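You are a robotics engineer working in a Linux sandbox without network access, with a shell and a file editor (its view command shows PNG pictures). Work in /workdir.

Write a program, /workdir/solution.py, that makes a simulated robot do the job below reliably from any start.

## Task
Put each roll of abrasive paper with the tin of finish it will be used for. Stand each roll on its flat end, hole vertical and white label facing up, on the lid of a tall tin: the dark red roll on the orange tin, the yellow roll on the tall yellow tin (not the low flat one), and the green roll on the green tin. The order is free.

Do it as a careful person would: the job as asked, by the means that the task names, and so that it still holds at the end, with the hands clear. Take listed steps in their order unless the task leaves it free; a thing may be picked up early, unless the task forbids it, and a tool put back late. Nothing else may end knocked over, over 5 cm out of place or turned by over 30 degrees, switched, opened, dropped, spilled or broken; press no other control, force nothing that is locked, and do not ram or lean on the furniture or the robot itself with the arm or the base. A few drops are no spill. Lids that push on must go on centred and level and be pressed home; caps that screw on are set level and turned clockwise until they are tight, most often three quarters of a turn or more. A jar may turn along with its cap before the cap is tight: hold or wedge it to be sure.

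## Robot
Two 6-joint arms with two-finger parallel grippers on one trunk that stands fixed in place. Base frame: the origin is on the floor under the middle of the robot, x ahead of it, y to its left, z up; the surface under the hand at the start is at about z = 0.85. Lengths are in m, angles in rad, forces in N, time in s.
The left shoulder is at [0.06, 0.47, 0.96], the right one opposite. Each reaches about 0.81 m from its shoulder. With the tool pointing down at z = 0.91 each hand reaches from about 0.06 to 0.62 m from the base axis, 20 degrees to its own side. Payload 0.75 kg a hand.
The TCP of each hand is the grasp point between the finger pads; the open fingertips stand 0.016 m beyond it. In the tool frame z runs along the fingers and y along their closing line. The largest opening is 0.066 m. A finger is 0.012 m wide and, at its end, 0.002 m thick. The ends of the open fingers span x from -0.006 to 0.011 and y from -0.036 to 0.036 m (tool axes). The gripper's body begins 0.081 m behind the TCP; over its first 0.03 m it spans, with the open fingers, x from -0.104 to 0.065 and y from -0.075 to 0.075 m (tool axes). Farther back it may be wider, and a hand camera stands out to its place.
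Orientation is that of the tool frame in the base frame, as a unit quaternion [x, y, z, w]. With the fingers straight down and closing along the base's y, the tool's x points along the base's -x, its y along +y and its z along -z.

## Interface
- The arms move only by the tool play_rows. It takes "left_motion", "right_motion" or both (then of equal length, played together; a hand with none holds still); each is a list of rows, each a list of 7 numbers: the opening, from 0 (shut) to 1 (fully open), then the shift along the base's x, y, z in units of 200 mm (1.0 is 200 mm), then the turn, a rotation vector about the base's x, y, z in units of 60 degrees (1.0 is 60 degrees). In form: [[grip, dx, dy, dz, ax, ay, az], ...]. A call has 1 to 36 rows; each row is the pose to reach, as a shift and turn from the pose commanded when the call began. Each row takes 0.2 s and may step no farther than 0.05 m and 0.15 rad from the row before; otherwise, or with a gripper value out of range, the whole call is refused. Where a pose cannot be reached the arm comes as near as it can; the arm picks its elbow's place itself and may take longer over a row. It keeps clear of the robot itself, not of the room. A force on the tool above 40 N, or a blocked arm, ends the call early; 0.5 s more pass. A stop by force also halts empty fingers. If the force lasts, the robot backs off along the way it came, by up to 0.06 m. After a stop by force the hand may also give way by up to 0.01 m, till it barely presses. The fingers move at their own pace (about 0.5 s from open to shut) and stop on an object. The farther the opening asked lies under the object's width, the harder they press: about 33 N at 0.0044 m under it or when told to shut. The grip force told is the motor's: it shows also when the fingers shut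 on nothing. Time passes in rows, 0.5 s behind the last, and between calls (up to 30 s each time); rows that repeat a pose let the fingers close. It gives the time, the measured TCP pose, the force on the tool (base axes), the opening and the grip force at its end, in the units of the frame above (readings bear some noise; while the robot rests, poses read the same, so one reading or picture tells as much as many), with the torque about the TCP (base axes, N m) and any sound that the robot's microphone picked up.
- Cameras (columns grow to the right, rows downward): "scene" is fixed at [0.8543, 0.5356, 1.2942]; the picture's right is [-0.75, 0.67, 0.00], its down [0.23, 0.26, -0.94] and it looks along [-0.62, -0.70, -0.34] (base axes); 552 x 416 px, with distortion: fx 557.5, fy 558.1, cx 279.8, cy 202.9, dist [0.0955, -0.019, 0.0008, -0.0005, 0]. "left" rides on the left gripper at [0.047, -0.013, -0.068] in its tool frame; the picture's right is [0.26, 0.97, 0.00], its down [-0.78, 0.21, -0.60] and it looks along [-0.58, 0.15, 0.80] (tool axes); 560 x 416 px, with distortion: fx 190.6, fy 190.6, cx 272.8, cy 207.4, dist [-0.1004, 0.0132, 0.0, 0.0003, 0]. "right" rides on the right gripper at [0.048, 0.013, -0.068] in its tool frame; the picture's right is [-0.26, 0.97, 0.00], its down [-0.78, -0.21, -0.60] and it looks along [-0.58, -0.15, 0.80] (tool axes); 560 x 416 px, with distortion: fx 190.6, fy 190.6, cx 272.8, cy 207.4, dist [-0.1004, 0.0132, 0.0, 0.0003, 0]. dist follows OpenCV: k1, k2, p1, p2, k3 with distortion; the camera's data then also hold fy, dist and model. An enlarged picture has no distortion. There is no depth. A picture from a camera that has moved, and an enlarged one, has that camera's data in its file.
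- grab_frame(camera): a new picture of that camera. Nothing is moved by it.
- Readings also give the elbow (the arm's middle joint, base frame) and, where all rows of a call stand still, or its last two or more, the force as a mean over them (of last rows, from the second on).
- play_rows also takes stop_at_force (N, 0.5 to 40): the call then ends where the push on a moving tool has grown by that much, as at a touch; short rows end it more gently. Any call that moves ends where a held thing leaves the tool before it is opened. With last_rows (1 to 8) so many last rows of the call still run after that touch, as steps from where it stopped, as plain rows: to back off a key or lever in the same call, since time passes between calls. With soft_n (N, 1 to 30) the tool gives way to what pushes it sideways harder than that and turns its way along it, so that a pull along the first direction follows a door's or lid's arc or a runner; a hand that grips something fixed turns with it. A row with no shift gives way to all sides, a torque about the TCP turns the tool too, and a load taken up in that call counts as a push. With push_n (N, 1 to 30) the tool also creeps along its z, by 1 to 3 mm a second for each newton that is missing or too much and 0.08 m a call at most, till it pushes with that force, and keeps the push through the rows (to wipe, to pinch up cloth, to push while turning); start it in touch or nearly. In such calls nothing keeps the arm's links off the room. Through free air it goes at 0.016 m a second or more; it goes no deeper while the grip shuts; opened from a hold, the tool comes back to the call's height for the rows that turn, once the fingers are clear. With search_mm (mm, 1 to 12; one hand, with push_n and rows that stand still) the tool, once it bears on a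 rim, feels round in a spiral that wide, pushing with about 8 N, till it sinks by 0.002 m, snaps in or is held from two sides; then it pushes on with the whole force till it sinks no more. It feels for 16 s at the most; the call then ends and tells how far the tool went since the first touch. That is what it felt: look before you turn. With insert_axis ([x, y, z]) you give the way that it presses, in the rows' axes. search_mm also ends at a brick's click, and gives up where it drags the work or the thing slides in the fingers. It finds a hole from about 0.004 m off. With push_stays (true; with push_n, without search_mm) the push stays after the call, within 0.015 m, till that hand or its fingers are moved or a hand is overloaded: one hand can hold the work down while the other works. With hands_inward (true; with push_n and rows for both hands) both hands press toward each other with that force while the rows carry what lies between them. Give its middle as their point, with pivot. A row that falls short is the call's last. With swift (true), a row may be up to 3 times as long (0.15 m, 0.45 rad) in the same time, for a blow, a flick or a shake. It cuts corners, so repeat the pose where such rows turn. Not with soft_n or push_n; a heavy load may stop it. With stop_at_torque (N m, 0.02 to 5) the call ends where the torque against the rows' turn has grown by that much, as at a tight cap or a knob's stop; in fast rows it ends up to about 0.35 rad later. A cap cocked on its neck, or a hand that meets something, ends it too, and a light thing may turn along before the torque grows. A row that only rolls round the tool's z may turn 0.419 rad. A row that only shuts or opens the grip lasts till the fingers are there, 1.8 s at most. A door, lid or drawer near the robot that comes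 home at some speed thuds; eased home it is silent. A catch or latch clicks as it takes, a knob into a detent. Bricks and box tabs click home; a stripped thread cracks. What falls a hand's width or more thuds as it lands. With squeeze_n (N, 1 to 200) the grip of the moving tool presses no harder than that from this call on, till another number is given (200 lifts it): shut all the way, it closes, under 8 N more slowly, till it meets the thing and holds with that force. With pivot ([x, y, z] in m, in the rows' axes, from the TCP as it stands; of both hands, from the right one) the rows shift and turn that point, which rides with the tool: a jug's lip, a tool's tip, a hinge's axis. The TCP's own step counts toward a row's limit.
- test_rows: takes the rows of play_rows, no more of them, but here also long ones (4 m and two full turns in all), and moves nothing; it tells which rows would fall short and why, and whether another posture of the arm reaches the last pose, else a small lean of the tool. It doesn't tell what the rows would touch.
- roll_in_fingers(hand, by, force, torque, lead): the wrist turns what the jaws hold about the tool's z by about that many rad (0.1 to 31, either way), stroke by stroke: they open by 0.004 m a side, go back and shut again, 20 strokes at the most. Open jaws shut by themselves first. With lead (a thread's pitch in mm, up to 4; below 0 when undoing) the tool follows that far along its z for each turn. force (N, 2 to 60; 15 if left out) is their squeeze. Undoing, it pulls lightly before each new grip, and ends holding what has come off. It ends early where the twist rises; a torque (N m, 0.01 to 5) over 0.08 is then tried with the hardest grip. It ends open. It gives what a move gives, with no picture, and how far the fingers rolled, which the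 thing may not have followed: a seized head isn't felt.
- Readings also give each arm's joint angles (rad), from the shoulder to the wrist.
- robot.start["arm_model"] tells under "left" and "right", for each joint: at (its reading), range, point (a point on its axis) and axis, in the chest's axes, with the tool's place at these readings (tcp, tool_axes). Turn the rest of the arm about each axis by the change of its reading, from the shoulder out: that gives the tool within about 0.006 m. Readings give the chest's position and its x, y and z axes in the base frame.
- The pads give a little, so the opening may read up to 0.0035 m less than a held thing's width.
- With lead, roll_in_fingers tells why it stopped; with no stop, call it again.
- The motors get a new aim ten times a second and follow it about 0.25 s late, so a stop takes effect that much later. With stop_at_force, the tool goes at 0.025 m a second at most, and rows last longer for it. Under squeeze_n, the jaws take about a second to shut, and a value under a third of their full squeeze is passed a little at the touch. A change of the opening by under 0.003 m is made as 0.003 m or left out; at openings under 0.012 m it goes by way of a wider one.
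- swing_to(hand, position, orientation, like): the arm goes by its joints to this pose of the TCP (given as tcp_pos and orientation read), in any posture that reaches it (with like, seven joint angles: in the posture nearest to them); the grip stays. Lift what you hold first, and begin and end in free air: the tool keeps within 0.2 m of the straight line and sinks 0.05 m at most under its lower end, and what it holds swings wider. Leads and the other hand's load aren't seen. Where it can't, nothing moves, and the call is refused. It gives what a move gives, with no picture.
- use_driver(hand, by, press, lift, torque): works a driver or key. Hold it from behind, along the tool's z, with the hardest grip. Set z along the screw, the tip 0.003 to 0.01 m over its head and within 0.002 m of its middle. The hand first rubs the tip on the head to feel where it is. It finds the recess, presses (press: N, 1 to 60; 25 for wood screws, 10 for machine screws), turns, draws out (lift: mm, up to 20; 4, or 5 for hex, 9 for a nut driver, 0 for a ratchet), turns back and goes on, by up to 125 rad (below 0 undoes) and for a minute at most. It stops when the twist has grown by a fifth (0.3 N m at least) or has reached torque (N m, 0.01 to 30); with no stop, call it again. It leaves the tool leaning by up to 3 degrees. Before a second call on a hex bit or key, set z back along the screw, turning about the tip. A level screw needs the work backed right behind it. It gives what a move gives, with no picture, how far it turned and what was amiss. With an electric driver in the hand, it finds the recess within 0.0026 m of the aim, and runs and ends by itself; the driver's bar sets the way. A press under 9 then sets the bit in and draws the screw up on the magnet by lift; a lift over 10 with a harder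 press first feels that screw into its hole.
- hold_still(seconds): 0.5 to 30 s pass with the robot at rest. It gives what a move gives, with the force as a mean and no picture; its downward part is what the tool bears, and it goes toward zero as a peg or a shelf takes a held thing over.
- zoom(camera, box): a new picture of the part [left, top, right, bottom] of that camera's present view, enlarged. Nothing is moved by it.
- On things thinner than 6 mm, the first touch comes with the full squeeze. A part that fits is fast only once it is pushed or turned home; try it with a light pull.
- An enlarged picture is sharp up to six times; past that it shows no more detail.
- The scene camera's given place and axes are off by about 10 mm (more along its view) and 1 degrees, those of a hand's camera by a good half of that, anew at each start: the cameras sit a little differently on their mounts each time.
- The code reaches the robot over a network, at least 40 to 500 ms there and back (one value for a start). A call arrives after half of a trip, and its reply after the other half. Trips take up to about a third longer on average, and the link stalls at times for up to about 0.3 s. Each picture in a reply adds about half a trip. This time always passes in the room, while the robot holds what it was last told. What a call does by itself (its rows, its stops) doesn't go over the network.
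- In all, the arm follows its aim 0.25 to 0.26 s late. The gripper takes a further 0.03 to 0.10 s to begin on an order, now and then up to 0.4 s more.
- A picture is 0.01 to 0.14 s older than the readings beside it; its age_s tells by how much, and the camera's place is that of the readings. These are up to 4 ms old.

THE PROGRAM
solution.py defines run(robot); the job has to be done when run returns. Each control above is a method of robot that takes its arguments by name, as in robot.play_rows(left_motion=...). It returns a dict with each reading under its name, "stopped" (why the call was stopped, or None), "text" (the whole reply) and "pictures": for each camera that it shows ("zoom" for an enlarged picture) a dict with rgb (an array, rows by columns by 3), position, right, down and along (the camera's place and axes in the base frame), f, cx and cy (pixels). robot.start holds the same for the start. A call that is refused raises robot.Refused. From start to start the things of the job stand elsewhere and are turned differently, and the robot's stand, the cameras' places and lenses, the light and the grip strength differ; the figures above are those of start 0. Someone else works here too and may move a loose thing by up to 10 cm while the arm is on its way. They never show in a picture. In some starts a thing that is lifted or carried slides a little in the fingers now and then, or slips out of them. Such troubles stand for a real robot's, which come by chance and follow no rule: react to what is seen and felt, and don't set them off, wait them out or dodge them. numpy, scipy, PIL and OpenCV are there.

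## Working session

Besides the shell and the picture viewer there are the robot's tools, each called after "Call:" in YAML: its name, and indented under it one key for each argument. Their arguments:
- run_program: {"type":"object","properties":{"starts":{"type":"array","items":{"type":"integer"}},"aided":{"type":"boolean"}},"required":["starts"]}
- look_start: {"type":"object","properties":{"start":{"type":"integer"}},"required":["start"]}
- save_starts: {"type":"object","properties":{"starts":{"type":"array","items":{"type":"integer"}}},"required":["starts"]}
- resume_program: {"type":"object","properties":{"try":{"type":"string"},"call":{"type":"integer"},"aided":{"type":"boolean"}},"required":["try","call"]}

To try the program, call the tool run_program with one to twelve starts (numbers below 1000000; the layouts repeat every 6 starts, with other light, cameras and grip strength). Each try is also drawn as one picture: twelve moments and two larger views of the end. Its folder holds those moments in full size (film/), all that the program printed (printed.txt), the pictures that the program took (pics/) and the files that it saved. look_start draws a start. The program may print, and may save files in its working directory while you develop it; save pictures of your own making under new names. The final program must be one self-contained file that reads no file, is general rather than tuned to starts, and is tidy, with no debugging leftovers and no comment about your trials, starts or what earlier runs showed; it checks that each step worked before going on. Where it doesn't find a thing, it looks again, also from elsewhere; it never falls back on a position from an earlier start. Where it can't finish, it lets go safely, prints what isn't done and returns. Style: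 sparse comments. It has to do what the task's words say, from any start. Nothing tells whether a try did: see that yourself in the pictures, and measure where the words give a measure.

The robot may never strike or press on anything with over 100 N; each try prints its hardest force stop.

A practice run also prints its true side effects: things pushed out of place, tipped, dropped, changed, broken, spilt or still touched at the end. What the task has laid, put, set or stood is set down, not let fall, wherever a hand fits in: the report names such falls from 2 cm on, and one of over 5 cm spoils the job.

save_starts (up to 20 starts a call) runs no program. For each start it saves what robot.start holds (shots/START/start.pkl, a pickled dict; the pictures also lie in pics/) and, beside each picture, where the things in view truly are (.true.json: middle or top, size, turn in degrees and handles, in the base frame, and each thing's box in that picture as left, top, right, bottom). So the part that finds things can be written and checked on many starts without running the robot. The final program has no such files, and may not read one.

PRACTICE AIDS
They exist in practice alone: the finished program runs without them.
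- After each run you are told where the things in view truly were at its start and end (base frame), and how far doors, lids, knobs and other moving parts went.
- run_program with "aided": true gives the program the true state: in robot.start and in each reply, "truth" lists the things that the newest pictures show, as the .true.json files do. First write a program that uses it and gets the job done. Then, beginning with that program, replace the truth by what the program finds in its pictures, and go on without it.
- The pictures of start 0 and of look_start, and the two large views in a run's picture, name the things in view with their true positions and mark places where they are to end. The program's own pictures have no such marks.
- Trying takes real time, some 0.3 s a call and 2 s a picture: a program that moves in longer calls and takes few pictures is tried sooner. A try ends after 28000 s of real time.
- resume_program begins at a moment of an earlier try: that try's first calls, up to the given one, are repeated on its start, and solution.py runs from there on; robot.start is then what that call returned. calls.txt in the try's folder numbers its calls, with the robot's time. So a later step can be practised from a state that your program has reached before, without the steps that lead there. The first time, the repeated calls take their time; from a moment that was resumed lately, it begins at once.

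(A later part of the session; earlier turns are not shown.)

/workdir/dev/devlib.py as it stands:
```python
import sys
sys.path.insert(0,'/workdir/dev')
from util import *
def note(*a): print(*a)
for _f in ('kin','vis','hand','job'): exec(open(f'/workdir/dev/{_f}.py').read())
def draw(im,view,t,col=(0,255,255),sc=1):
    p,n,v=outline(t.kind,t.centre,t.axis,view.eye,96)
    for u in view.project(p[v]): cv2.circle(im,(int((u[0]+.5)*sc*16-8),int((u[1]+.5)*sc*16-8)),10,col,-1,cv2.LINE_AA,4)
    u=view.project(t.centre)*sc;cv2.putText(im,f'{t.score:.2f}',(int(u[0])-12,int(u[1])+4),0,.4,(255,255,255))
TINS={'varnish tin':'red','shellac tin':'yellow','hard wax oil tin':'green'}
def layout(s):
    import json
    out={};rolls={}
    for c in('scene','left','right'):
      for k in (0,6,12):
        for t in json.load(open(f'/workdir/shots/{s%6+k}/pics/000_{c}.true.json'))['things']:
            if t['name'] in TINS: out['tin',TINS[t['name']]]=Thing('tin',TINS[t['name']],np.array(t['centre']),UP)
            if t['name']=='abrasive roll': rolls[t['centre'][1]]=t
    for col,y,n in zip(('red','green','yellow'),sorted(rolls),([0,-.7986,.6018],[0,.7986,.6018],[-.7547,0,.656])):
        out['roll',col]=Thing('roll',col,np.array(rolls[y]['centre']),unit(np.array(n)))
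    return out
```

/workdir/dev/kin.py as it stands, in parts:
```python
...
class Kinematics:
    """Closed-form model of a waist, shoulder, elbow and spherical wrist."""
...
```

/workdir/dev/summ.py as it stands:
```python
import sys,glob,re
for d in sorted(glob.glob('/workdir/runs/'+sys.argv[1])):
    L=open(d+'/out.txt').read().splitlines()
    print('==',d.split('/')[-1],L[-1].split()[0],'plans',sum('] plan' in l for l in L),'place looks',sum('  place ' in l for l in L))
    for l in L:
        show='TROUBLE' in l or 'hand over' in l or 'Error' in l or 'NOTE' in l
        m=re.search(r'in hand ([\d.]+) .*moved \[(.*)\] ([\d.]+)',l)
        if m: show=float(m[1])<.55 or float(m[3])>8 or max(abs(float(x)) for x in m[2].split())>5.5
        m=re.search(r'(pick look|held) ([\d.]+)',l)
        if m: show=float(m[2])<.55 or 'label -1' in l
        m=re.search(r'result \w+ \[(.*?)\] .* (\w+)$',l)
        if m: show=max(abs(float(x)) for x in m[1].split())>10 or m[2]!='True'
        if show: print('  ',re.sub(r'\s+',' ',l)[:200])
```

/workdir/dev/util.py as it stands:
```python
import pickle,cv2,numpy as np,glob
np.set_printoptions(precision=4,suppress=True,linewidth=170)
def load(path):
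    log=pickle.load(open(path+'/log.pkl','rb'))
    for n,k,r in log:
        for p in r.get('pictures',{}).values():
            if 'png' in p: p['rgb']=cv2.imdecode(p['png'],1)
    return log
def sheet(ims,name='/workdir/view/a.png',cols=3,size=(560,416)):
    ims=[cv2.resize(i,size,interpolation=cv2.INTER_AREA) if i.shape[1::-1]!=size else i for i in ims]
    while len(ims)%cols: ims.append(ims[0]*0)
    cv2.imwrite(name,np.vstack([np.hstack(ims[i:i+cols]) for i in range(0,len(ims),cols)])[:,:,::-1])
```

Call:
run_program:
  starts: [1,2,4,5,6,7,8,9,10,11,12,13]
  aided: true

```text
start 1: the program ran to its end; ended at 188 s after 105 calls; force stops 0; side effects: none; picture: runs/009_start1/film.png
truly, at the start (base frame, m): abrasive roll middle [0.4, -0.145, 0.901], turned -90.0 degrees; varnish tin middle [0.557, -0.126, 0.909], turned -86.0 degrees; abrasive roll middle [0.394, 0.234, 0.899], turned -89.0 degrees; shellac tin middle [0.553, 0.286, 0.909], turned -172.0 degrees; abrasive roll middle [0.4, 0.005, 0.901], turned -90.0 degrees; hard wax oil tin middle [0.579, 0.075, 0.909], turned 32.0 degrees; battery pack middle [0.4, -0.07, 0.885], turned -90.0 degrees; tape measure middle [0.45, 0.23, 0.883], turned -90.0 degrees; oak rail middle [0.57, -0.3, 0.865], turned -97.0 degrees; walnut board middle [0.38, -0.47, 0.861], turned -90.0 degrees
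truly, at the end (base frame, m): abrasive roll middle [0.558, -0.127, 0.986], turned -6.0 degrees; varnish tin middle [0.557, -0.126, 0.909], turned -86.0 degrees; abrasive roll middle [0.553, 0.287, 0.986], turned 24.0 degrees; shellac tin middle [0.553, 0.286, 0.909], turned -172.0 degrees; abrasive roll middle [0.575, 0.074, 0.986], turned -170.0 degrees; hard wax oil tin middle [0.579, 0.075, 0.909], turned 32.0 degrees; walnut board middle [0.38, -0.47, 0.861], turned -90.0 degrees; tape measure middle [0.45, 0.23, 0.883], turned -90.0 degrees; ash board middle [0.43, 0.55, 0.86], turned 0.0 degrees; oak rail middle [0.57, -0.3, 0.865], turned -97.0 degrees; battery pack middle [0.4, -0.07, 0.885], turned -90.0 degrees; dowelled rail middle [0.62, 0.53, 0.87], turned -90.0 degrees; wood shaving middle [0.6, -0.54, 0.854], turned -146.0 degrees
truly, parts that move: right dowel slides from 0 (shut) to 14 (open) mm: 0 at the start, 0 to 0 on the way, 0 at the end; left dowel slides from 0 (shut) to 14 (open) mm: 0 at the start, 0 to 0 on the way, 0 at the end
Not done: the green roll does not stand on its tin (the roll or its tin is out of reach).
cpu 15

start 2: the program ran to its end; ended at 236 s after 134 calls; force stops 0; side effects: none; picture: runs/009_start2/film.png
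truly, at the start (base frame, m): abrasive roll middle [0.35, -0.245, 0.901], turned -90.0 degrees; varnish tin middle [0.583, -0.201, 0.909], turned 4.0 degrees; abrasive roll middle [0.344, 0.134, 0.899], turned -89.0 degrees; shellac tin middle [0.533, 0.162, 0.909], turned -70.0 degrees; abrasive roll middle [0.35, -0.095, 0.901], turned -90.0 degrees; hard wax oil tin middle [0.502, -0.012, 0.909], turned -171.0 degrees; battery pack middle [0.35, -0.17, 0.885], turned -90.0 degrees; tape measure middle [0.4, 0.13, 0.883], turned -90.0 degrees; oak rail middle [0.52, -0.4, 0.865], turned -97.0 degrees; middle bench drawer middle [0.429, -0.075, 0.695], slid to 0.0 (shut 0.0, open 0.36); ash board middle [0.38, 0.45, 0.86], turned 0.0 degrees; glue brush middle [0.62, -0.38, 0.857], turned -90.0 degrees; right dowel middle [0.57, 0.36, 0.898], slid to 0.0 (shut 0.0, open 0.014)
truly, at the end (base frame, m): abrasive roll middle [0.581, -0.2, 0.986], turned 5.0 degrees; varnish tin middle [0.583, -0.201, 0.909], turned 4.0 degrees; abrasive roll middle [0.531, 0.161, 0.986], turned 20.0 degrees; shellac tin middle [0.533, 0.162, 0.909], turned -70.0 degrees; abrasive roll middle [0.502, -0.013, 0.986], turned -161.0 degrees; hard wax oil tin middle [0.502, -0.012, 0.909], turned -171.0 degrees; ash board middle [0.38, 0.45, 0.86], turned 0.0 degrees; battery pack middle [0.35, -0.17, 0.885], turned -90.0 degrees; oak rail middle [0.52, -0.4, 0.865], turned -97.0 degrees; right dowel middle [0.57, 0.36, 0.898], slid to 0.0 (shut 0.0, open 0.014); walnut board middle [0.33, -0.57, 0.861], turned -90.0 degrees; tape measure middle [0.4, 0.13, 0.883], turned -90.0 degrees; left dowel middle [0.57, 0.5, 0.898], slid to 0.0 (shut 0.0, open 0.014); ash offcut middle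 [0.265, 0.59, 0.862], turned -60.0 degrees; dowelled rail middle [0.57, 0.43, 0.87], turned -90.0 degrees; walnut offcut middle [0.33, 0.62, 0.862], turned -90.0 degrees
truly, parts that move: middle bench drawer slides from 0 (shut) to 360 (open) mm: 0 at the start, 0 to 0 on the way, 0 at the end; right dowel slides from 0 (shut) to 14 (open) mm: 0 at the start, 0 to 0 on the way, 0 at the end; left dowel slides from 0 (shut) to 14 (open) mm: 0 at the start, 0 to 0 on the way, 0 at the end
cpu 15

start 4: the program ran to its end; ended at 201 s after 123 calls; force stops 0; side effects: none; picture: runs/009_start4/film.png
truly, at the start (base frame, m): abrasive roll middle [0.35, -0.245, 0.901], turned -90.0 degrees; varnish tin middle [0.496, -0.206, 0.909], turned 120.0 degrees; abrasive roll middle [0.344, 0.134, 0.899], turned -89.0 degrees; shellac tin middle [0.523, 0.168, 0.909], turned -144.0 degrees; abrasive roll middle [0.35, -0.095, 0.901], turned -90.0 degrees; hard wax oil tin middle [0.49, -0.031, 0.909], turned -60.0 degrees; battery pack middle [0.35, -0.17, 0.885], turned -90.0 degrees; tape measure middle [0.4, 0.13, 0.883], turned -90.0 degrees; oak rail middle [0.52, -0.4, 0.865], turned -97.0 degrees; middle bench drawer middle [0.429, -0.075, 0.695], slid to 0.0 (shut 0.0, open 0.36); ash board middle [0.38, 0.45, 0.86], turned 0.0 degrees; glue brush middle [0.62, -0.38, 0.857], turned -90.0 degrees; right dowel middle [0.57, 0.36, 0.898], slid to 0.0 (shut 0.0, open 0.014)
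truly, at the end (base frame, m): abrasive roll middle [0.495, -0.204, 0.986], turned 9.0 degrees; varnish tin middle [0.496, -0.206, 0.909], turned 120.0 degrees; abrasive roll middle [0.52, 0.17, 0.986], turned 20.0 degrees; shellac tin middle [0.523, 0.168, 0.909], turned -144.0 degrees; abrasive roll middle [0.487, -0.031, 0.986], turned -91.0 degrees; hard wax oil tin middle [0.49, -0.031, 0.909], turned -60.0 degrees; ash board middle [0.38, 0.45, 0.86], turned 0.0 degrees; battery pack middle [0.35, -0.17, 0.885], turned -90.0 degrees; oak rail middle [0.52, -0.4, 0.865], turned -97.0 degrees; right dowel middle [0.57, 0.36, 0.898], slid to 0.0 (shut 0.0, open 0.014); walnut board middle [0.33, -0.57, 0.861], turned -90.0 degrees; tape measure middle [0.4, 0.13, 0.883], turned -90.0 degrees; left dowel middle [0.57, 0.5, 0.898], slid to 0.0 (shut 0.0, open 0.014); dowelled rail middle [0.57, 0.43, 0.87], turned -90.0 degrees; glue brush middle [0.62, -0.38, 0.857], turned -90.0 degrees; wood shaving middle [0.49, -0.6, 0.852], turned -128.0 degrees
truly, parts that move: middle bench drawer slides from 0 (shut) to 360 (open) mm: 0 at the start, 0 to 0 on the way, 0 at the end; right dowel slides from 0 (shut) to 14 (open) mm: 0 at the start, 0 to 0 on the way, 0 at the end; left dowel slides from 0 (shut) to 14 (open) mm: 0 at the start, 0 to 0 on the way, 0 at the end
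cpu 15

start 5: the program ran to its end; ended at 197 s after 107 calls; force stops 0; side effects: none; picture: runs/009_start5/film.png
truly, at the start (base frame, m): abrasive roll middle [0.4, -0.245, 0.901], turned -90.0 degrees; varnish tin middle [0.551, -0.212, 0.909], turned -99.0 degrees; abrasive roll middle [0.394, 0.134, 0.899], turned -89.0 degrees; shellac tin middle [0.563, 0.204, 0.909], turned 151.0 degrees; abrasive roll middle [0.4, -0.095, 0.901], turned -90.0 degrees; hard wax oil tin middle [0.538, -0.031, 0.909], turned -120.0 degrees; battery pack middle [0.4, -0.17, 0.885], turned -90.0 degrees; tape measure middle [0.45, 0.13, 0.883], turned -90.0 degrees; oak rail middle [0.57, -0.4, 0.865], turned -97.0 degrees; ash board middle [0.43, 0.45, 0.86], turned 0.0 degrees; middle bench drawer middle [0.479, -0.075, 0.695], slid to 0.0 (shut 0.0, open 0.36)
truly, at the end (base frame, m): abrasive roll middle [0.549, -0.214, 0.986], turned -16.0 degrees; varnish tin middle [0.551, -0.212, 0.909], turned -99.0 degrees; abrasive roll middle [0.564, 0.206, 0.986], turned 16.0 degrees; shellac tin middle [0.563, 0.204, 0.909], turned 151.0 degrees; abrasive roll middle [0.529, -0.036, 0.986], turned -179.0 degrees; hard wax oil tin middle [0.538, -0.031, 0.909], turned -120.0 degrees; ash board middle [0.43, 0.45, 0.86], turned 0.0 degrees; battery pack middle [0.4, -0.17, 0.885], turned -90.0 degrees; walnut board middle [0.38, -0.57, 0.861], turned -90.0 degrees; ash offcut middle [0.315, 0.59, 0.862], turned -60.0 degrees; oak rail middle [0.57, -0.4, 0.865], turned -97.0 degrees; tape measure middle [0.45, 0.13, 0.883], turned -90.0 degrees; right dowel middle [0.62, 0.36, 0.898], slid to 0.0 (shut 0.0, open 0.014); walnut offcut middle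 [0.38, 0.62, 0.862], turned -90.0 degrees; left dowel middle [0.62, 0.5, 0.898], slid to 0.0 (shut 0.0, open 0.014); dowelled rail middle [0.62, 0.43, 0.87], turned -90.0 degrees
truly, parts that move: middle bench drawer slides from 0 (shut) to 360 (open) mm: 0 at the start, 0 to 0 on the way, 0 at the end; right dowel slides from 0 (shut) to 14 (open) mm: 0 at the start, 0 to 0 on the way, 0 at the end; left dowel slides from 0 (shut) to 14 (open) mm: 0 at the start, 0 to 0 on the way, 0 at the end
cpu 12

start 6: the program ran to its end; ended at 225 s after 139 calls; force stops 0; side effects: none; picture: runs/009_start6/film.png
truly, at the start (base frame, m): abrasive roll middle [0.35, -0.245, 0.901], turned -90.0 degrees; varnish tin middle [0.502, -0.19, 0.909], turned -56.0 degrees; abrasive roll middle [0.344, 0.134, 0.899], turned -89.0 degrees; shellac tin middle [0.542, 0.175, 0.909], turned 67.0 degrees; abrasive roll middle [0.35, -0.095, 0.901], turned -90.0 degrees; hard wax oil tin middle [0.538, -0.011, 0.909], turned -168.0 degrees; battery pack middle [0.35, -0.17, 0.885], turned -90.0 degrees; tape measure middle [0.4, 0.13, 0.883], turned -90.0 degrees; oak rail middle [0.52, -0.4, 0.865], turned -97.0 degrees; middle bench drawer middle [0.429, -0.075, 0.695], slid to 0.0 (shut 0.0, open 0.36); walnut board middle [0.33, -0.57, 0.861], turned -90.0 degrees; glue brush middle [0.62, -0.38, 0.857], turned -90.0 degrees; ash board middle [0.38, 0.45, 0.86], turned 0.0 degrees
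truly, at the end (base frame, m): abrasive roll middle [0.503, -0.19, 0.986], turned -5.0 degrees; varnish tin middle [0.502, -0.19, 0.909], turned -56.0 degrees; abrasive roll middle [0.544, 0.173, 0.986], turned 27.0 degrees; shellac tin middle [0.542, 0.175, 0.909], turned 67.0 degrees; abrasive roll middle [0.533, -0.009, 0.986], turned -163.0 degrees; hard wax oil tin middle [0.538, -0.011, 0.909], turned -168.0 degrees; ash board middle [0.38, 0.45, 0.86], turned 0.0 degrees; battery pack middle [0.35, -0.17, 0.885], turned -90.0 degrees; oak rail middle [0.52, -0.4, 0.865], turned -97.0 degrees; walnut board middle [0.33, -0.57, 0.861], turned -90.0 degrees; tape measure middle [0.4, 0.13, 0.883], turned -90.0 degrees; left dowel middle [0.57, 0.5, 0.898], slid to 0.0 (shut 0.0, open 0.014); ash offcut middle [0.265, 0.59, 0.862], turned -60.0 degrees; dowelled rail middle [0.57, 0.43, 0.87], turned -90.0 degrees; walnut offcut middle [0.33, 0.62, 0.862], turned -90.0 degrees; glue brush middle [0.62, -0.38, 0.857], turned -90.0 degrees
truly, parts that move: middle bench drawer slides from 0 (shut) to 360 (open) mm: 0 at the start, 0 to 0 on the way, 0 at the end; right dowel slides from 0 (shut) to 14 (open) mm: 0 at the start, 0 to 0 on the way, 0 at the end; left dowel slides from 0 (shut) to 14 (open) mm: 0 at the start, 0 to 0 on the way, 0 at the end
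cpu 17

start 7: the program ran to its end; ended at 201 s after 104 calls; force stops 0; side effects: none; picture: runs/009_start7/film.png
truly, at the start (base frame, m): abrasive roll middle [0.4, -0.145, 0.901], turned -90.0 degrees; varnish tin middle [0.557, -0.126, 0.909], turned -86.0 degrees; abrasive roll middle [0.394, 0.234, 0.899], turned -89.0 degrees; shellac tin middle [0.553, 0.286, 0.909], turned -172.0 degrees; abrasive roll middle [0.4, 0.005, 0.901], turned -90.0 degrees; hard wax oil tin middle [0.579, 0.075, 0.909], turned 32.0 degrees; tape measure middle [0.45, 0.23, 0.883], turned -90.0 degrees; battery pack middle [0.4, -0.07, 0.885], turned -90.0 degrees; ash board middle [0.43, 0.55, 0.86], turned 0.0 degrees; right dowel middle [0.62, 0.46, 0.898], slid to 0.0 (shut 0.0, open 0.014); oak rail middle [0.57, -0.3, 0.865], turned -97.0 degrees; sanding block middle [0.73, 0.25, 0.865], turned -73.0 degrees
truly, at the end (base frame, m): abrasive roll middle [0.553, -0.128, 0.986], turned -24.0 degrees; varnish tin middle [0.557, -0.126, 0.909], turned -86.0 degrees; abrasive roll middle [0.552, 0.287, 0.986], turned 21.0 degrees; shellac tin middle [0.553, 0.286, 0.909], turned -172.0 degrees; abrasive roll middle [0.576, 0.078, 0.986], turned -164.0 degrees; hard wax oil tin middle [0.579, 0.075, 0.909], turned 32.0 degrees; walnut board middle [0.38, -0.47, 0.861], turned -90.0 degrees; tape measure middle [0.45, 0.23, 0.883], turned -90.0 degrees; ash board middle [0.43, 0.55, 0.86], turned 0.0 degrees; oak rail middle [0.57, -0.3, 0.865], turned -97.0 degrees; right dowel middle [0.62, 0.46, 0.898], slid to 0.0 (shut 0.0, open 0.014); battery pack middle [0.4, -0.071, 0.885], turned -90.0 degrees; dowelled rail middle [0.62, 0.53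, 0.87], turned -90.0 degrees
truly, parts that move: right dowel slides from 0 (shut) to 14 (open) mm: 0 at the start, 0 to 0 on the way, 0 at the end; left dowel slides from 0 (shut) to 14 (open) mm: 0 at the start, 0 to 0 on the way, 0 at the end
cpu 12

start 8: the program ran to its end; ended at 407 s after 259 calls; force stops 0; side effects: none; picture: runs/009_start8/film.png
truly, at the start (base frame, m): abrasive roll middle [0.35, -0.245, 0.901], turned -90.0 degrees; varnish tin middle [0.583, -0.201, 0.909], turned 4.0 degrees; abrasive roll middle [0.344, 0.134, 0.899], turned -89.0 degrees; shellac tin middle [0.533, 0.162, 0.909], turned -70.0 degrees; abrasive roll middle [0.35, -0.095, 0.901], turned -90.0 degrees; hard wax oil tin middle [0.502, -0.012, 0.909], turned -171.0 degrees; battery pack middle [0.35, -0.17, 0.885], turned -90.0 degrees; tape measure middle [0.4, 0.13, 0.883], turned -90.0 degrees; oak rail middle [0.52, -0.4, 0.865], turned -97.0 degrees; middle bench drawer middle [0.429, -0.075, 0.695], slid to 0.0 (shut 0.0, open 0.36); ash board middle [0.38, 0.45, 0.86], turned 0.0 degrees; glue brush middle [0.62, -0.38, 0.857], turned -90.0 degrees
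truly, at the end (base frame, m): abrasive roll middle [0.583, -0.203, 0.986], turned 3.0 degrees; varnish tin middle [0.583, -0.201, 0.909], turned 4.0 degrees; abrasive roll middle [0.534, 0.162, 0.986], turned 11.0 degrees; shellac tin middle [0.533, 0.162, 0.909], turned -70.0 degrees; abrasive roll middle [0.501, -0.01, 0.986], turned -172.0 degrees; hard wax oil tin middle [0.502, -0.012, 0.909], turned -171.0 degrees; ash board middle [0.38, 0.45, 0.86], turned 0.0 degrees; battery pack middle [0.35, -0.17, 0.885], turned -90.0 degrees; oak rail middle [0.52, -0.4, 0.865], turned -97.0 degrees; right dowel middle [0.57, 0.36, 0.898], slid to 0.0 (shut 0.0, open 0.014); walnut board middle [0.33, -0.57, 0.861], turned -90.0 degrees; tape measure middle [0.4, 0.13, 0.883], turned -90.0 degrees; ash offcut middle [0.265, 0.59, 0.862], turned -60.0 degrees; left dowel middle [0.57, 0.5, 0.898], slid to 0.0 (shut 0.0, open 0.014); dowelled rail middle [0.57, 0.43, 0.87], turned -90.0 degrees; glue brush middle [0.62, -0.38, 0.857], turned -90.0 degrees
truly, parts that move: middle bench drawer slides from 0 (shut) to 360 (open) mm: 0 at the start, 0 to 0 on the way, 0 at the end; right dowel slides from 0 (shut) to 14 (open) mm: 0 at the start, 0 to 0 on the way, 0 at the end; left dowel slides from 0 (shut) to 14 (open) mm: 0 at the start, 0 to 0 on the way, 0 at the end
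cpu 34

start 9: the program ran to its end; ended at 207 s after 161 calls; force stops 0; side effects: none; picture: runs/009_start9/film.png
truly, at the start (base frame, m): abrasive roll middle [0.4, -0.195, 0.901], turned -90.0 degrees; varnish tin middle [0.599, -0.148, 0.909], turned -126.0 degrees; abrasive roll middle [0.394, 0.184, 0.899], turned -89.0 degrees; shellac tin middle [0.546, 0.261, 0.909], turned -102.0 degrees; abrasive roll middle [0.4, -0.045, 0.901], turned -90.0 degrees; hard wax oil tin middle [0.628, 0.025, 0.909], turned -179.0 degrees; tape measure middle [0.45, 0.18, 0.883], turned -90.0 degrees; battery pack middle [0.4, -0.12, 0.885], turned -90.0 degrees; ash board middle [0.43, 0.5, 0.86], turned 0.0 degrees; right dowel middle [0.62, 0.41, 0.898], slid to 0.0 (shut 0.0, open 0.014); oak rail middle [0.57, -0.35, 0.865], turned -97.0 degrees
truly, at the end (base frame, m): abrasive roll middle [0.599, -0.148, 0.986], turned -7.0 degrees; varnish tin middle [0.599, -0.148, 0.909], turned -126.0 degrees; abrasive roll middle [0.549, 0.261, 0.986], turned 3.0 degrees; shellac tin middle [0.546, 0.261, 0.909], turned -102.0 degrees; abrasive roll middle [0.617, 0.033, 0.986], turned -153.0 degrees; hard wax oil tin middle [0.628, 0.025, 0.909], turned -179.0 degrees; ash board middle [0.43, 0.5, 0.86], turned 0.0 degrees; walnut board middle [0.38, -0.52, 0.861], turned -90.0 degrees; tape measure middle [0.45, 0.18, 0.883], turned -90.0 degrees; battery pack middle [0.4, -0.121, 0.885], turned -89.0 degrees; oak rail middle [0.57, -0.35, 0.865], turned -97.0 degrees; right dowel middle [0.62, 0.41, 0.898], slid to 0.0 (shut 0.0, open 0.014); dowelled rail middle [0.62, 0.48, 0.87], turned -90.0 degrees; walnut offcut middle [0.38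, 0.67, 0.862], turned -90.0 degrees; left dowel middle [0.62, 0.55, 0.898], slid to 0.0 (shut 0.0, open 0.014)
truly, parts that move: right dowel slides from 0 (shut) to 14 (open) mm: 0 at the start, 0 to 0 on the way, 0 at the end; left dowel slides from 0 (shut) to 14 (open) mm: 0 at the start, 0 to 0 on the way, 0 at the end
cpu 18

start 10: the program ran to its end; ended at 338 s after 201 calls; force stops 0; side effects: none; picture: runs/009_start10/film.png
truly, at the start (base frame, m): abrasive roll middle [0.35, -0.245, 0.901], turned -90.0 degrees; varnish tin middle [0.496, -0.206, 0.909], turned 120.0 degrees; abrasive roll middle [0.344, 0.134, 0.899], turned -89.0 degrees; shellac tin middle [0.523, 0.168, 0.909], turned -144.0 degrees; abrasive roll middle [0.35, -0.095, 0.901], turned -90.0 degrees; hard wax oil tin middle [0.49, -0.031, 0.909], turned -60.0 degrees; battery pack middle [0.35, -0.17, 0.885], turned -90.0 degrees; tape measure middle [0.4, 0.13, 0.883], turned -90.0 degrees; middle bench drawer middle [0.429, -0.075, 0.695], slid to 0.0 (shut 0.0, open 0.36); oak rail middle [0.52, -0.4, 0.865], turned -97.0 degrees
truly, at the end (base frame, m): abrasive roll middle [0.496, -0.205, 0.986], turned -1.0 degrees; varnish tin middle [0.496, -0.206, 0.909], turned 120.0 degrees; abrasive roll middle [0.523, 0.171, 0.986], turned 11.0 degrees; shellac tin middle [0.523, 0.168, 0.909], turned -144.0 degrees; abrasive roll middle [0.487, -0.031, 0.986], turned 174.0 degrees; hard wax oil tin middle [0.49, -0.031, 0.909], turned -60.0 degrees; ash board middle [0.38, 0.45, 0.86], turned 0.0 degrees; battery pack middle [0.35, -0.17, 0.885], turned -90.0 degrees; oak rail middle [0.52, -0.4, 0.865], turned -97.0 degrees; right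 dowel middle [0.57, 0.36, 0.898], slid to 0.0 (shut 0.0, open 0.014); walnut board middle [0.33, -0.57, 0.861], turned -90.0 degrees; tape measure middle [0.4, 0.13, 0.883], turned -90.0 degrees; left dowel middle [0.57, 0.5, 0.898], slid to 0.0 (shut 0.0, open 0.014); dowelled rail middle [0.57, 0.43, 0.87], turned -90.0 degrees; glue brush middle [0.62, -0.38, 0.857], turned -90.0 degrees; wood shaving middle [0.49, -0.6, 0.852], turned -128.0 degrees
truly, parts that move: middle bench drawer slides from 0 (shut) to 360 (open) mm: 0 at the start, 0 to 0 on the way, 0 at the end; left dowel slides from 0 (shut) to 14 (open) mm: 0 at the start, 0 to 0 on the way, 0 at the end; right dowel slides from 0 (shut) to 14 (open) mm: 0 at the start, 0 to 0 on the way, 0 at the end
cpu 28

start 11: the program ran to its end; ended at 167 s after 105 calls; force stops 0; side effects: none; picture: runs/009_start11/film.png
truly, at the start (base frame, m): abrasive roll middle [0.4, -0.245, 0.901], turned -90.0 degrees; varnish tin middle [0.551, -0.212, 0.909], turned -99.0 degrees; abrasive roll middle [0.394, 0.134, 0.899], turned -89.0 degrees; shellac tin middle [0.563, 0.204, 0.909], turned 151.0 degrees; abrasive roll middle [0.4, -0.095, 0.901], turned -90.0 degrees; hard wax oil tin middle [0.538, -0.031, 0.909], turned -120.0 degrees; battery pack middle [0.4, -0.17, 0.885], turned -90.0 degrees; tape measure middle [0.45, 0.13, 0.883], turned -90.0 degrees; oak rail middle [0.57, -0.4, 0.865], turned -97.0 degrees; middle bench drawer middle [0.479, -0.075, 0.695], slid to 0.0 (shut 0.0, open 0.36)
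truly, at the end (base frame, m): abrasive roll middle [0.551, -0.211, 0.986], turned -7.0 degrees; varnish tin middle [0.551, -0.212, 0.909], turned -99.0 degrees; abrasive roll middle [0.561, 0.202, 0.986], turned 24.0 degrees; shellac tin middle [0.563, 0.204, 0.909], turned 151.0 degrees; abrasive roll middle [0.534, -0.028, 0.986], turned -178.0 degrees; hard wax oil tin middle [0.538, -0.031, 0.909], turned -120.0 degrees; ash board middle [0.43, 0.45, 0.86], turned 0.0 degrees; battery pack middle [0.4, -0.17, 0.885], turned -90.0 degrees; walnut board middle [0.38, -0.57, 0.861], turned -90.0 degrees; ash offcut middle [0.315, 0.59, 0.862], turned -60.0 degrees; oak rail middle [0.57, -0.4, 0.865], turned -97.0 degrees; tape measure middle [0.45, 0.13, 0.883], turned -90.0 degrees; right dowel middle [0.62, 0.36, 0.898], slid to 0.0 (shut 0.0, open 0.014); walnut offcut middle [0.38, 0.62, 0.862], turned -90.0 degrees; left dowel middle [0.62, 0.5, 0.898], slid to 0.0 (shut 0.0, open 0.014); dowelled rail middle [0.62, 0.43, 0.87], turned -90.0 degrees
truly, parts that move: middle bench drawer slides from 0 (shut) to 360 (open) mm: 0 at the start, 0 to 0 on the way, 0 at the end; right dowel slides from 0 (shut) to 14 (open) mm: 0 at the start, 0 to 0 on the way, 0 at the end; left dowel slides from 0 (shut) to 14 (open) mm: 0 at the start, 0 to 0 on the way, 0 at the end
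cpu 12

start 12: the program ran to its end; ended at 182 s after 132 calls; force stops 9, the hardest at 40 N; side effects: none; picture: runs/009_start12/film.png
truly, at the start (base frame, m): abrasive roll middle [0.35, -0.245, 0.901], turned -90.0 degrees; varnish tin middle [0.502, -0.19, 0.909], turned -56.0 degrees; abrasive roll middle [0.344, 0.134, 0.899], turned -89.0 degrees; shellac tin middle [0.542, 0.175, 0.909], turned 67.0 degrees; abrasive roll middle [0.35, -0.095, 0.901], turned -90.0 degrees; hard wax oil tin middle [0.538, -0.011, 0.909], turned -168.0 degrees; battery pack middle [0.35, -0.17, 0.885], turned -90.0 degrees; tape measure middle [0.4, 0.13, 0.883], turned -90.0 degrees; oak rail middle [0.52, -0.4, 0.865], turned -97.0 degrees; ash board middle [0.38, 0.45, 0.86], turned 0.0 degrees; middle bench drawer middle [0.429, -0.075, 0.695], slid to 0.0 (shut 0.0, open 0.36); right dowel middle [0.57, 0.36, 0.898], slid to 0.0 (shut 0.0, open 0.014); glue brush middle [0.62, -0.38, 0.857], turned -90.0 degrees; walnut board middle [0.33, -0.57, 0.861], turned -90.0 degrees
truly, at the end (base frame, m): abrasive roll middle [0.35, -0.245, 0.901], turned -90.0 degrees; varnish tin middle [0.502, -0.19, 0.909], turned -56.0 degrees; abrasive roll middle [0.344, 0.134, 0.899], turned -89.0 degrees; shellac tin middle [0.542, 0.175, 0.909], turned 67.0 degrees; abrasive roll middle [0.314, -0.024, 0.868], turned -138.0 degrees; hard wax oil tin middle [0.546, -0.02, 0.909], turned -170.0 degrees; ash board middle [0.38, 0.45, 0.86], turned 0.0 degrees; right dowel middle [0.57, 0.36, 0.898], slid to 0.0 (shut 0.0, open 0.014); battery pack middle [0.35, -0.17, 0.885], turned -90.0 degrees; tape measure middle [0.4, 0.13, 0.883], turned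 -90.0 degrees; oak rail middle [0.52, -0.4, 0.865], turned -97.0 degrees; left dowel middle [0.57, 0.5, 0.898], slid to 0.0 (shut 0.0, open 0.014); ash offcut middle [0.265, 0.59, 0.862], turned -60.0 degrees; dowelled rail middle [0.57, 0.43, 0.87], turned -90.0 degrees; walnut board middle [0.33, -0.57, 0.861], turned -90.0 degrees; walnut offcut middle [0.33, 0.62, 0.862], turned -90.0 degrees
truly, parts that move: middle bench drawer slides from 0 (shut) to 360 (open) mm: 0 at the start, 0 to 0 on the way, 0 at the end; right dowel slides from 0 (shut) to 14 (open) mm: 0 at the start, 0 to 0 on the way, 0 at the end; left dowel slides from 0 (shut) to 14 (open) mm: 0 at the start, 0 to 0 on the way, 0 at the end
Not done: the green roll does not stand on its tin (the roll could not be brought onto its place).
Not done: the red roll does not stand on its tin (it did not stay there).
Not done: the yellow roll does not stand on its tin (it did not stay there).
cpu 14

start 13: the program ran to its end; ended at 178 s after 120 calls; force stops 0; side effects: none; picture: runs/009_start13/film.png
truly, at the start (base frame, m): abrasive roll middle [0.4, -0.145, 0.901], turned -90.0 degrees; varnish tin middle [0.557, -0.126, 0.909], turned -86.0 degrees; abrasive roll middle [0.394, 0.234, 0.899], turned -89.0 degrees; shellac tin middle [0.553, 0.286, 0.909], turned -172.0 degrees; abrasive roll middle [0.4, 0.005, 0.901], turned -90.0 degrees; hard wax oil tin middle [0.579, 0.075, 0.909], turned 32.0 degrees; battery pack middle [0.4, -0.07, 0.885], turned -90.0 degrees; tape measure middle [0.45, 0.23, 0.883], turned -90.0 degrees; oak rail middle [0.57, -0.3, 0.865], turned -97.0 degrees
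truly, at the end (base frame, m): abrasive roll middle [0.554, -0.125, 0.986], turned 5.0 degrees; varnish tin middle [0.557, -0.126, 0.909], turned -86.0 degrees; abrasive roll middle [0.552, 0.286, 0.986], turned 23.0 degrees; shellac tin middle [0.553, 0.286, 0.909], turned -172.0 degrees; abrasive roll middle [0.575, 0.078, 0.986], turned -147.0 degrees; hard wax oil tin middle [0.579, 0.075, 0.909], turned 32.0 degrees; walnut board middle [0.38, -0.47, 0.861], turned -90.0 degrees; tape measure middle [0.45, 0.23, 0.883], turned -90.0 degrees; ash board middle [0.43, 0.55, 0.86], turned 0.0 degrees; oak rail middle [0.57, -0.3, 0.865], turned -97.0 degrees; right dowel middle [0.62, 0.46, 0.898], slid to 0.0 (shut 0.0, open 0.014); battery pack middle [0.4, -0.07, 0.885], turned -90.0 degrees; dowelled rail middle [0.62, 0.53, 0.87], turned -90.0 degrees; ash offcut middle [0.315, 0.69, 0.862], turned -60.0 degrees
truly, parts that move: right dowel slides from 0 (shut) to 14 (open) mm: 0 at the start, 0 to 0 on the way, 0 at the end; left dowel slides from 0 (shut) to 14 (open) mm: 0 at the start, 0 to 0 on the way, 0 at the end
cpu 15
```

```bash
cd /workdir; python3 dev/summ.py '009*'
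```

```text
== 009_start1 [103] plans 3 place looks 9
   [11] pick look 0.46 [0.4 0.0022 0.9043] [0.008 0.801 0.598] label 1.0
   [14] pick look 0.42 [0.4001 0.0028 0.9042] [0.004 0.82 0.572] label None
   [18] in hand 0.36 width 0.0266 moved [2.5 0.9 0.2] 0.8
   [96] result green [-5.8 -5.2 13.2] [-0. 0. 1.] True
   [100] TROUBLE bring ('green',) the roll or its tin is out of reach
   [100] TROUBLE bring ('green',) the roll or its tin is out of reach
   [100] TROUBLE bring ('green',) the roll or its tin is out of reach
   [100] TROUBLE bring ('green',) the roll or its tin is out of reach
   [100] TROUBLE bring ('green',) the roll or its tin is out of reach
   [100] TROUBLE bring ('green',) the roll or its tin is out of reach
== 009_start10 [199] plans 6 place looks 19
   [98] result yellow [ 0.2 -4.9 14.4] [-0. -0.06 1. ] True
   [131] result yellow [-0.9 -4. 13.2] [-0. -0.03 1. ] True
   [164] result yellow [-1.3 -6.5 12.7] [-0. -0.05 1. ] True
== 009_start11 [103] plans 3 place looks 9
== 009_start12 [127] plans 1 place looks 19
   [17] in hand 0.58 width 0.0244 moved [8.6 1.9 3.1] 18.6
   [24] TROUBLE bring ('green',) the left hand was stopped: stopped in row 3 (left hand): the force on the tool passed its limit at 40 N (the readings are from after the stop); the commanded pose is now 
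   [35] TROUBLE bring ('green',) the left hand was stopped: stopped in row 3 (left hand): the force on the tool passed its limit at 40 N (the readings are from after the stop); the commanded pose is now 
   [37] TROUBLE recover () the left hand was stopped: stopped in row 3 (left hand): the force on the tool passed its limit at 40 N (the readings are from after the stop); the commanded pose is now the me
   [46] TROUBLE bring ('green',) the left hand was stopped: stopped in row 3 (left hand): the force on the tool passed its limit at 40 N (the readings are from after the stop); the commanded pose is now 
   [48] TROUBLE recover () the left hand was stopped: stopped in row 4 (left hand): the force on the tool passed its limit at 40 N (the readings are from after the stop); the commanded pose is now the me
   [51] TROUBLE bring ('green',) the left hand was stopped: stopped in row 3 (left hand): the force on the tool passed its limit at 40 N (the readings are from after the stop); the commanded pose is now 
   [53] TROUBLE recover () the left hand was stopped: stopped in row 4 (left hand): the force on the tool passed its limit at 40 N (the readings are from after the stop); the commanded pose is now the me
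   [64] TROUBLE bring ('green',) the left hand was stopped: stopped in row 2 (left hand): the force on the tool passed its limit at 40 N (the readings are from after the stop); the commanded pose is now 
   [75] TROUBLE bring ('green',) the left hand was stopped: stopped in row 3 (left hand): the force on the tool passed its limit at 40 N (the readings are from after the stop); the commanded pose is now 
   [111] TROUBLE bring ('green',) the roll could not be brought onto its place
== 009_start13 [118] plans 3 place looks 16
   [17] in hand 0.54 width 0.0253 moved [5.9 1.8 3.6] 11.7
== 009_start2 [132] plans 4 place looks 12
   [40] result green [-2.8 -6.3 19.6] [-0.01 -0. 1. ] True
   [132] result yellow [-4.5 -1.3 10.4] [-0.02 0. 1. ] True
== 009_start4 [121] plans 4 place looks 10
   [13] pick look 0.39 [ 0.3449 -0.0997 0.8993] [0.102 0.797 0.595] label None
   [15] pick look 0.27 [ 0.3462 -0.1005 0.899 ] [0.091 0.807 0.583] label 1.0
   [15] TROUBLE bring ('green',) the roll isn't as it was seen
   [29] pick look 0.47 [ 0.3464 -0.1 0.8996] [0.075 0.812 0.579] label 1.0
   [33] in hand 0.5 width 0.0244 moved [5.2 1.8 5.5] 9.7
== 009_start5 [105] plans 3 place looks 8
   [50] in hand 0.93 width 0.0246 moved [ 2.6 -0.5 1.6] 12.9
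   [52] TROUBLE bring ('red',) the tin isn't where it was seen
== 009_start6 [137] plans 4 place looks 12
   [52] in hand 0.92 width 0.0246 moved [ 5. -1.9 -1.3] 12.7
   [103] result red [-4. -4.8 14.4] [-0. -0.04 1. ] True
   [116] in hand 0.93 width 0.0246 moved [ 5.3 1.7 -2. ] 16.1
== 009_start7 [102] plans 3 place looks 10
   [17] in hand 0.5 width 0.0257 moved [5. 2. 4.3] 8.3
   [50] in hand 0.92 width 0.0246 moved [ 7.2 -2.1 1.6] 18.2
== 009_start8 [257] plans 8 place looks 26
   [103] result yellow [-3.6 1.5 14.6] [-0.02 -0. 1. ] True
   [130] result yellow [ 1.9 -2.2 11.7] [ 0. -0.02 1. ] True
   [135] result yellow [-3.7 1. 14. ] [-0.02 -0. 1. ] True
   [164] result yellow [-4.2 1.9 11.9] [-0.02 0.01 1. ] True
   [170] result yellow [-5. -0.4 21. ] [-0.02 -0.02 1. ] True
   [198] result yellow [-4. 0.6 14.1] [-0.03 -0. 1. ] True
   [225] result yellow [-3.2 1.8 12.4] [-0.02 0. 1. ] True
   [252] result yellow [-3. 0.1 11. ] [-0.02 0. 1. ] True
== 009_start9 [159] plans 3 place looks 25
   [23] in hand 0.68 width 0.0248 moved [5.6 1.3 3.8] 9.9
   [56] TROUBLE bring ('green',) the roll could not be brought onto its place
   [94] result green [-15.6 7. 5.3] [-0.04 -0.01 1. ] True
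   [155] result green [-13.6 9.2 -1.4] [-0.03 0.01 1. ] True
```

```bash
cd /workdir; grep -v "find (\|  at \[" runs/009_start12/out.txt | cut -c1-150 | sed 's/  */ /g' | head -32; grep -m1 "force on" runs/009_start12/out.txt | cut -c150-; python3 - <<'E'
import sys;sys.path.insert(0,'dev')
from util import *
log=load('runs/009_start12')
for i in range(15,38):
    n,k,r=log[i]
    if 'left_ft_force' in r: print(i,n,len(k.get('left_motion',[])),np.round(r['left_ft_force']),np.delete(r['left_joint angles'],2),r['left_width'],r['left_gripper_force'],(r['stopped'] or '')[:20])
E
grep -h "in hand" runs/009*/out.txt | awk '{print $NF}' | sort -n | uniq -c | tail -22 | tr '\n' ' '
```

```text
[6] plan green left cost 1.29 load [-0.008 0.036 0.014] [ 0.51 0. -0.86] [ 1.13 0.47 1.26 0.02 0.93 -0.68] [] 0.96
[9] pick look 0.88 [ 0.3506 -0.094 0.8984] [-0.002 0.782 0.624] label 1.0
[11] pick look 0.7 [ 0.3502 -0.0949 0.8992] [-0.004 0.791 0.611] label 1.0
[13] pick look 0.61 [ 0.3501 -0.0951 0.8994] [-0.004 0.789 0.614] label None
[15] width 0.0269
[17] in hand 0.58 width 0.0244 moved [8.6 1.9 3.1] 18.6
[19] in hand 0.69 width 0.0244 moved [-0.3 0.6 0.5] 0.2
[21] held 0.76 [-2.4 2.1 0.9] [-0.237 0.242 0.941] [-0.219 0.227 0.949]
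[21] place height 43.8 miss 27.3 tilt 18.9 [ 0.82 0.66 0.67 -0.15 1.34 -2.35]
[24] TROUBLE bring ('green',) the left hand was stopped: stopped in row 3 (left hand): the force on the tool passed its limit at 40 N (the readings ar
[30] in hand 0.69 width 0.0244 moved [-0.2 0.2 0. ] 0.1
[32] held 0.78 [-3.6 3.4 1.1] [-0.24 0.23 0.943] [-0.221 0.219 0.95 ]
[32] place height 46.8 miss 31.3 tilt 18.9 [ 0.81 0.63 0.72 -0.15 1.32 -2.42]
[35] TROUBLE bring ('green',) the left hand was stopped: stopped in row 3 (left hand): the force on the tool passed its limit at 40 N (the readings ar
[37] TROUBLE recover () the left hand was stopped: stopped in row 3 (left hand): the force on the tool passed its limit at 40 N (the readings are from
[41] in hand 0.68 width 0.0244 moved [ 0.1 -0.1 0.1] 0.4
[43] held 0.78 [-3.8 2.5 1.2] [-0.242 0.233 0.942] [-0.227 0.224 0.948]
[43] place height 46.1 miss 32.4 tilt 18.9 [ 0.8 0.61 0.75 -0.14 1.31 -2.4 ]
[46] TROUBLE bring ('green',) the left hand was stopped: stopped in row 3 (left hand): the force on the tool passed its limit at 40 N (the readings ar
[48] TROUBLE recover () the left hand was stopped: stopped in row 4 (left hand): the force on the tool passed its limit at 40 N (the readings are from
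[51] TROUBLE bring ('green',) the left hand was stopped: stopped in row 3 (left hand): the force on the tool passed its limit at 40 N (the readings ar
[53] TROUBLE recover () the left hand was stopped: stopped in row 4 (left hand): the force on the tool passed its limit at 40 N (the readings are from
[57] in hand 0.7 width 0.0244 moved [ 0.2 -0.2 -0.2] 0.6
[59] held 0.77 [-3.3 1.1 -2.5] [-0.248 0.234 0.94 ] [-0.226 0.214 0.95 ]
[59] place height 44.4 miss 31.9 tilt 22.1 [ 0.8 0.63 0.72 -0.14 1.33 -2.43]
[62] in hand 0.7 width 0.0241 moved [ 0.3 -0.1 0.4] 3.4
[63] held 0.79 [-1.2 0.6 -1.7] [-0.323 0.264 0.909] [-0.298 0.251 0.921]
[63] place height 11.0 miss 4.1 tilt 24.7 [ 0.79 0.75 0.62 -0.13 1.28 -2.38]
[64] TROUBLE bring ('green',) the left hand was stopped: stopped in row 2 (left hand): the force on the tool passed its limit at 40 N (the readings ar
[70] in hand 0.68 width 0.0238 moved [ 0.7 -0.2 0.4] 3.4
[72] held 0.73 [-3. 1. -1.] [-0.331 0.259 0.908] [-0.314 0.247 0.917]
[72] place height 43.4 miss 28.3 tilt 25.2 [ 0.8 0.62 0.74 -0.11 1.33 -2.24]
re from after the stop); the commanded pose is now the measured one
15 play_rows 3 [-2.  7.  4.] [ 1.126  0.656  1.18   0.024  0.871 -0.703] 0.0269 32.8 
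16 play_rows 8 [  0.   1. -11.] [ 1.126  0.621  1.052  0.017  1.047 -0.696] 0.0244 31.8 
18 play_rows 19 [-10.  11.  -5.] [ 0.82   0.665  0.668 -0.152  1.344 -2.351] 0.0244 31.4 
20 play_rows 0 [-8.  9. -3.] [ 0.819  0.667  0.667 -0.154  1.342 -2.351] 0.0244 31.7 
22 play_rows 6 [-26.  26. -12.] [ 0.794  0.808  0.531 -0.138  1.353 -2.41 ] 0.0244 31.4 
23 play_rows 3 [ -6.   4. -12.] [ 0.792  0.813  0.485 -0.131  1.384 -2.417] 0.0244 31.0 
24 play_rows 3 [-7.  7. -5.] [ 0.792  0.812  0.506 -0.134  1.37  -2.417] 0.0244 31.4 stopped in row 3 (le
25 hold_still 0 [-8.  8. -6.] [ 0.792  0.812  0.504 -0.134  1.37  -2.417] 0.0244 31.5 
26 play_rows 6 [ 26. -26.   8.] [ 0.796  0.731  0.527 -0.133  1.424 -2.426] 0.0244 30.4 
27 play_rows 0 [ 22. -23.   7.] [ 0.796  0.73   0.529 -0.133  1.424 -2.426] 0.0244 30.8 
28 swing_to 0 [ 3. -4.  3.] [ 0.796  0.73   0.525 -0.133  1.428 -2.426] 0.0244 30.9 
29 play_rows 3 [ 25. -26.  11.] [ 0.808  0.628  0.724 -0.147  1.319 -2.419] 0.0244 31.0 
31 play_rows 0 [ 22. -23.   8.] [ 0.808  0.621  0.737 -0.147  1.312 -2.419] 0.0244 31.1 
33 play_rows 6 [-26.  24. -12.] [ 0.792  0.813  0.52  -0.131  1.356 -2.412] 0.0244 31.3 
34 play_rows 3 [ -6.   5. -11.] [ 0.787  0.815  0.497 -0.129  1.372 -2.412] 0.0244 30.8 
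35 play_rows 3 [-22.  21. -12.] [ 0.789  0.808  0.513 -0.131  1.365 -2.409] 0.0244 31.0 stopped in row 3 (le
36 hold_still 0 [-20.  20. -10.] [ 0.789  0.81   0.51  -0.131  1.367 -2.409] 0.0244 31.1 
37 play_rows 6 [-12.  12.  -3.] [ 0.787  0.789  0.541 -0.127  1.37  -2.41 ] 0.0244 31.5 stopped in row 3 (le
      1 1.9       1 2.0       1 2.2       2 2.7       2 3.1       2 3.4       2 3.9       1 4.0       1 4.6       1 4.8       1 5.1       2 6.1       1 7.8       1 8.3       1 9.7       1 9.9       1 11.7       1 12.7       1 12.9       1 16.1       1 18.2       1 18.6 
```

```bash
cd /workdir; python3 - <<'E'
import sys;sys.path.insert(0,'dev')
from devlib import *
bins=[0.2,.35,.45,.55,.65,.75,.9,1.1,1.5,2.5]
print('bend  ',bins)
for d in sorted(glob.glob('runs/00[89]*')):
    log=pickle.load(open(d+'/log.pkl','rb'));st=log[0][2]
    K=Kinematics(st['arm_model']['left'],np.array(st['chest position']))
    rows=[]
    for n,k,r in log[1:]:
        for h in('left','right'):
            if h+'_motion' in k: rows.append((r[h+'_joint angles'][3]-K.crank,np.linalg.norm(r[h+'_ft_force'])))
    rows=np.array(rows)
    g=[r[h+'_gripper_force'] for n,k,r in log for h in('left','right') if h+'_gripper_force' in r]
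    print(d[5:].ljust(12),[int(rows[(rows[:,0]>a)&(rows[:,0]<=b),1].max(initial=0)) for a,b in zip(bins,bins[1:])],'grip',max(g))
print(K.crank)
E
grep "place h\|TROUBLE" runs/009_start9/out.txt | head -22 | sed 's/  */ /g' | cut -c1-100
```

```text
bend   [0.2, 0.35, 0.45, 0.55, 0.65, 0.75, 0.9, 1.1, 1.5, 2.5]
008_start0   [0, 33, 34, 27, 34, 29, 25, 19, 15] grip 33.6
008_start3   [34, 35, 0, 31, 24, 26, 24, 18, 13] grip 33.4
009_start1   [0, 0, 0, 35, 34, 26, 26, 20, 15] grip 33.8
009_start10  [0, 0, 0, 37, 33, 29, 26, 22, 12] grip 33.5
009_start11  [0, 0, 29, 30, 30, 27, 18, 18, 16] grip 26.3
009_start12  [38, 37, 39, 38, 32, 25, 24, 17, 7] grip 32.8
009_start13  [0, 0, 33, 36, 31, 27, 25, 24, 11] grip 33.5
009_start2   [0, 36, 26, 35, 35, 29, 25, 19, 12] grip 33.4
009_start4   [0, 0, 34, 35, 32, 30, 25, 17, 12] grip 33.6
009_start5   [0, 0, 30, 30, 26, 29, 20, 17, 15] grip 23.6
009_start6   [10, 30, 34, 39, 34, 28, 27, 20, 15] grip 25.6
009_start7   [0, 0, 31, 31, 30, 26, 26, 18, 13] grip 25.5
009_start8   [32, 36, 32, 32, 32, 31, 24, 18, 13] grip 33.4
009_start9   [39, 35, 35, 31, 29, 26, 24, 22, 18] grip 26.7
0.19593732757687143
[27] place height 41.8 miss 48.7 tilt 25.2 [ 0.66 0.62 0.81 -0.19 1.07 -2.51]
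[31] place height 10.3 miss 2.4 tilt 24.3 [ 0.61 0.85 0.53 -0.03 1.07 -2.62]
[34] place height 5.8 miss 3.3 tilt 24.7 [ 0.61 0.83 0.59 -0.02 1.03 -2.62]
[37] place height 6.7 miss 4.5 tilt 25.4 [ 0.61 0.8 0.65 -0.02 0.98 -2.62]
[40] place height 6.0 miss 3.8 tilt 26.3 [ 0.61 0.78 0.69 -0.01 0.95 -2.62]
[43] place height 4.7 miss 2.9 tilt 27.1 [ 0.61 0.76 0.72 -0. 0.92 -2.62]
[46] place height 5.2 miss 2.9 tilt 27.9 [ 0.6 0.75 0.76 0. 0.88 -2.62]
[49] place height 5.9 miss 3.1 tilt 28.7 [ 0.6 0.74 0.78 0.02 0.86 -2.62]
[52] place height 5.2 miss 2.2 tilt 29.6 [ 0.6 0.72 0.83 0.02 0.82 -2.62]
[55] place height 5.5 miss 2.6 tilt 30.3 [ 0.6 0.71 0.86 0.03 0.79 -2.62]
[56] TROUBLE bring ('green',) the roll could not be brought onto its place
[63] place height 40.4 miss 53.3 tilt 25.2 [ 0.66 0.6 0.84 -0.18 1.05 -2.62]
[67] place height 12.5 miss 2.7 tilt 24.6 [ 0.62 0.87 0.48 -0.06 1.1 -2.59]
[70] place height 5.0 miss 3.2 tilt 25.2 [ 0.62 0.81 0.62 -0.06 1. -2.59]
[73] place height 5.1 miss 3.4 tilt 25.8 [ 0.62 0.8 0.64 -0.06 0.98 -2.59]
[76] place height 4.6 miss 3.0 tilt 26.3 [ 0.62 0.79 0.67 -0.05 0.96 -2.59]
[79] place height 5.1 miss 3.6 tilt 26.9 [ 0.62 0.78 0.7 -0.04 0.94 -2.59]
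[82] place height 4.9 miss 3.6 tilt 27.8 [ 0.62 0.76 0.74 -0.04 0.9 -2.59]
[85] place height 4.8 miss 3.4 tilt 29.0 [ 0.61 0.73 0.79 -0.04 0.86 -2.59]
[88] place height 2.4 miss 1.3 tilt 29.5 [ 0.61 0.72 0.82 -0.04 0.82 -2.59]
[111] place height 39.5 miss 19.5 tilt 0.0 [ 0.65 0.57 0.86 -0.37 1.29 -2.34]
[115] place height 11.3 miss 3.1 tilt 0.9 [ 0.64 0.68 0.77 -0.43 1.34 -2.47]
```

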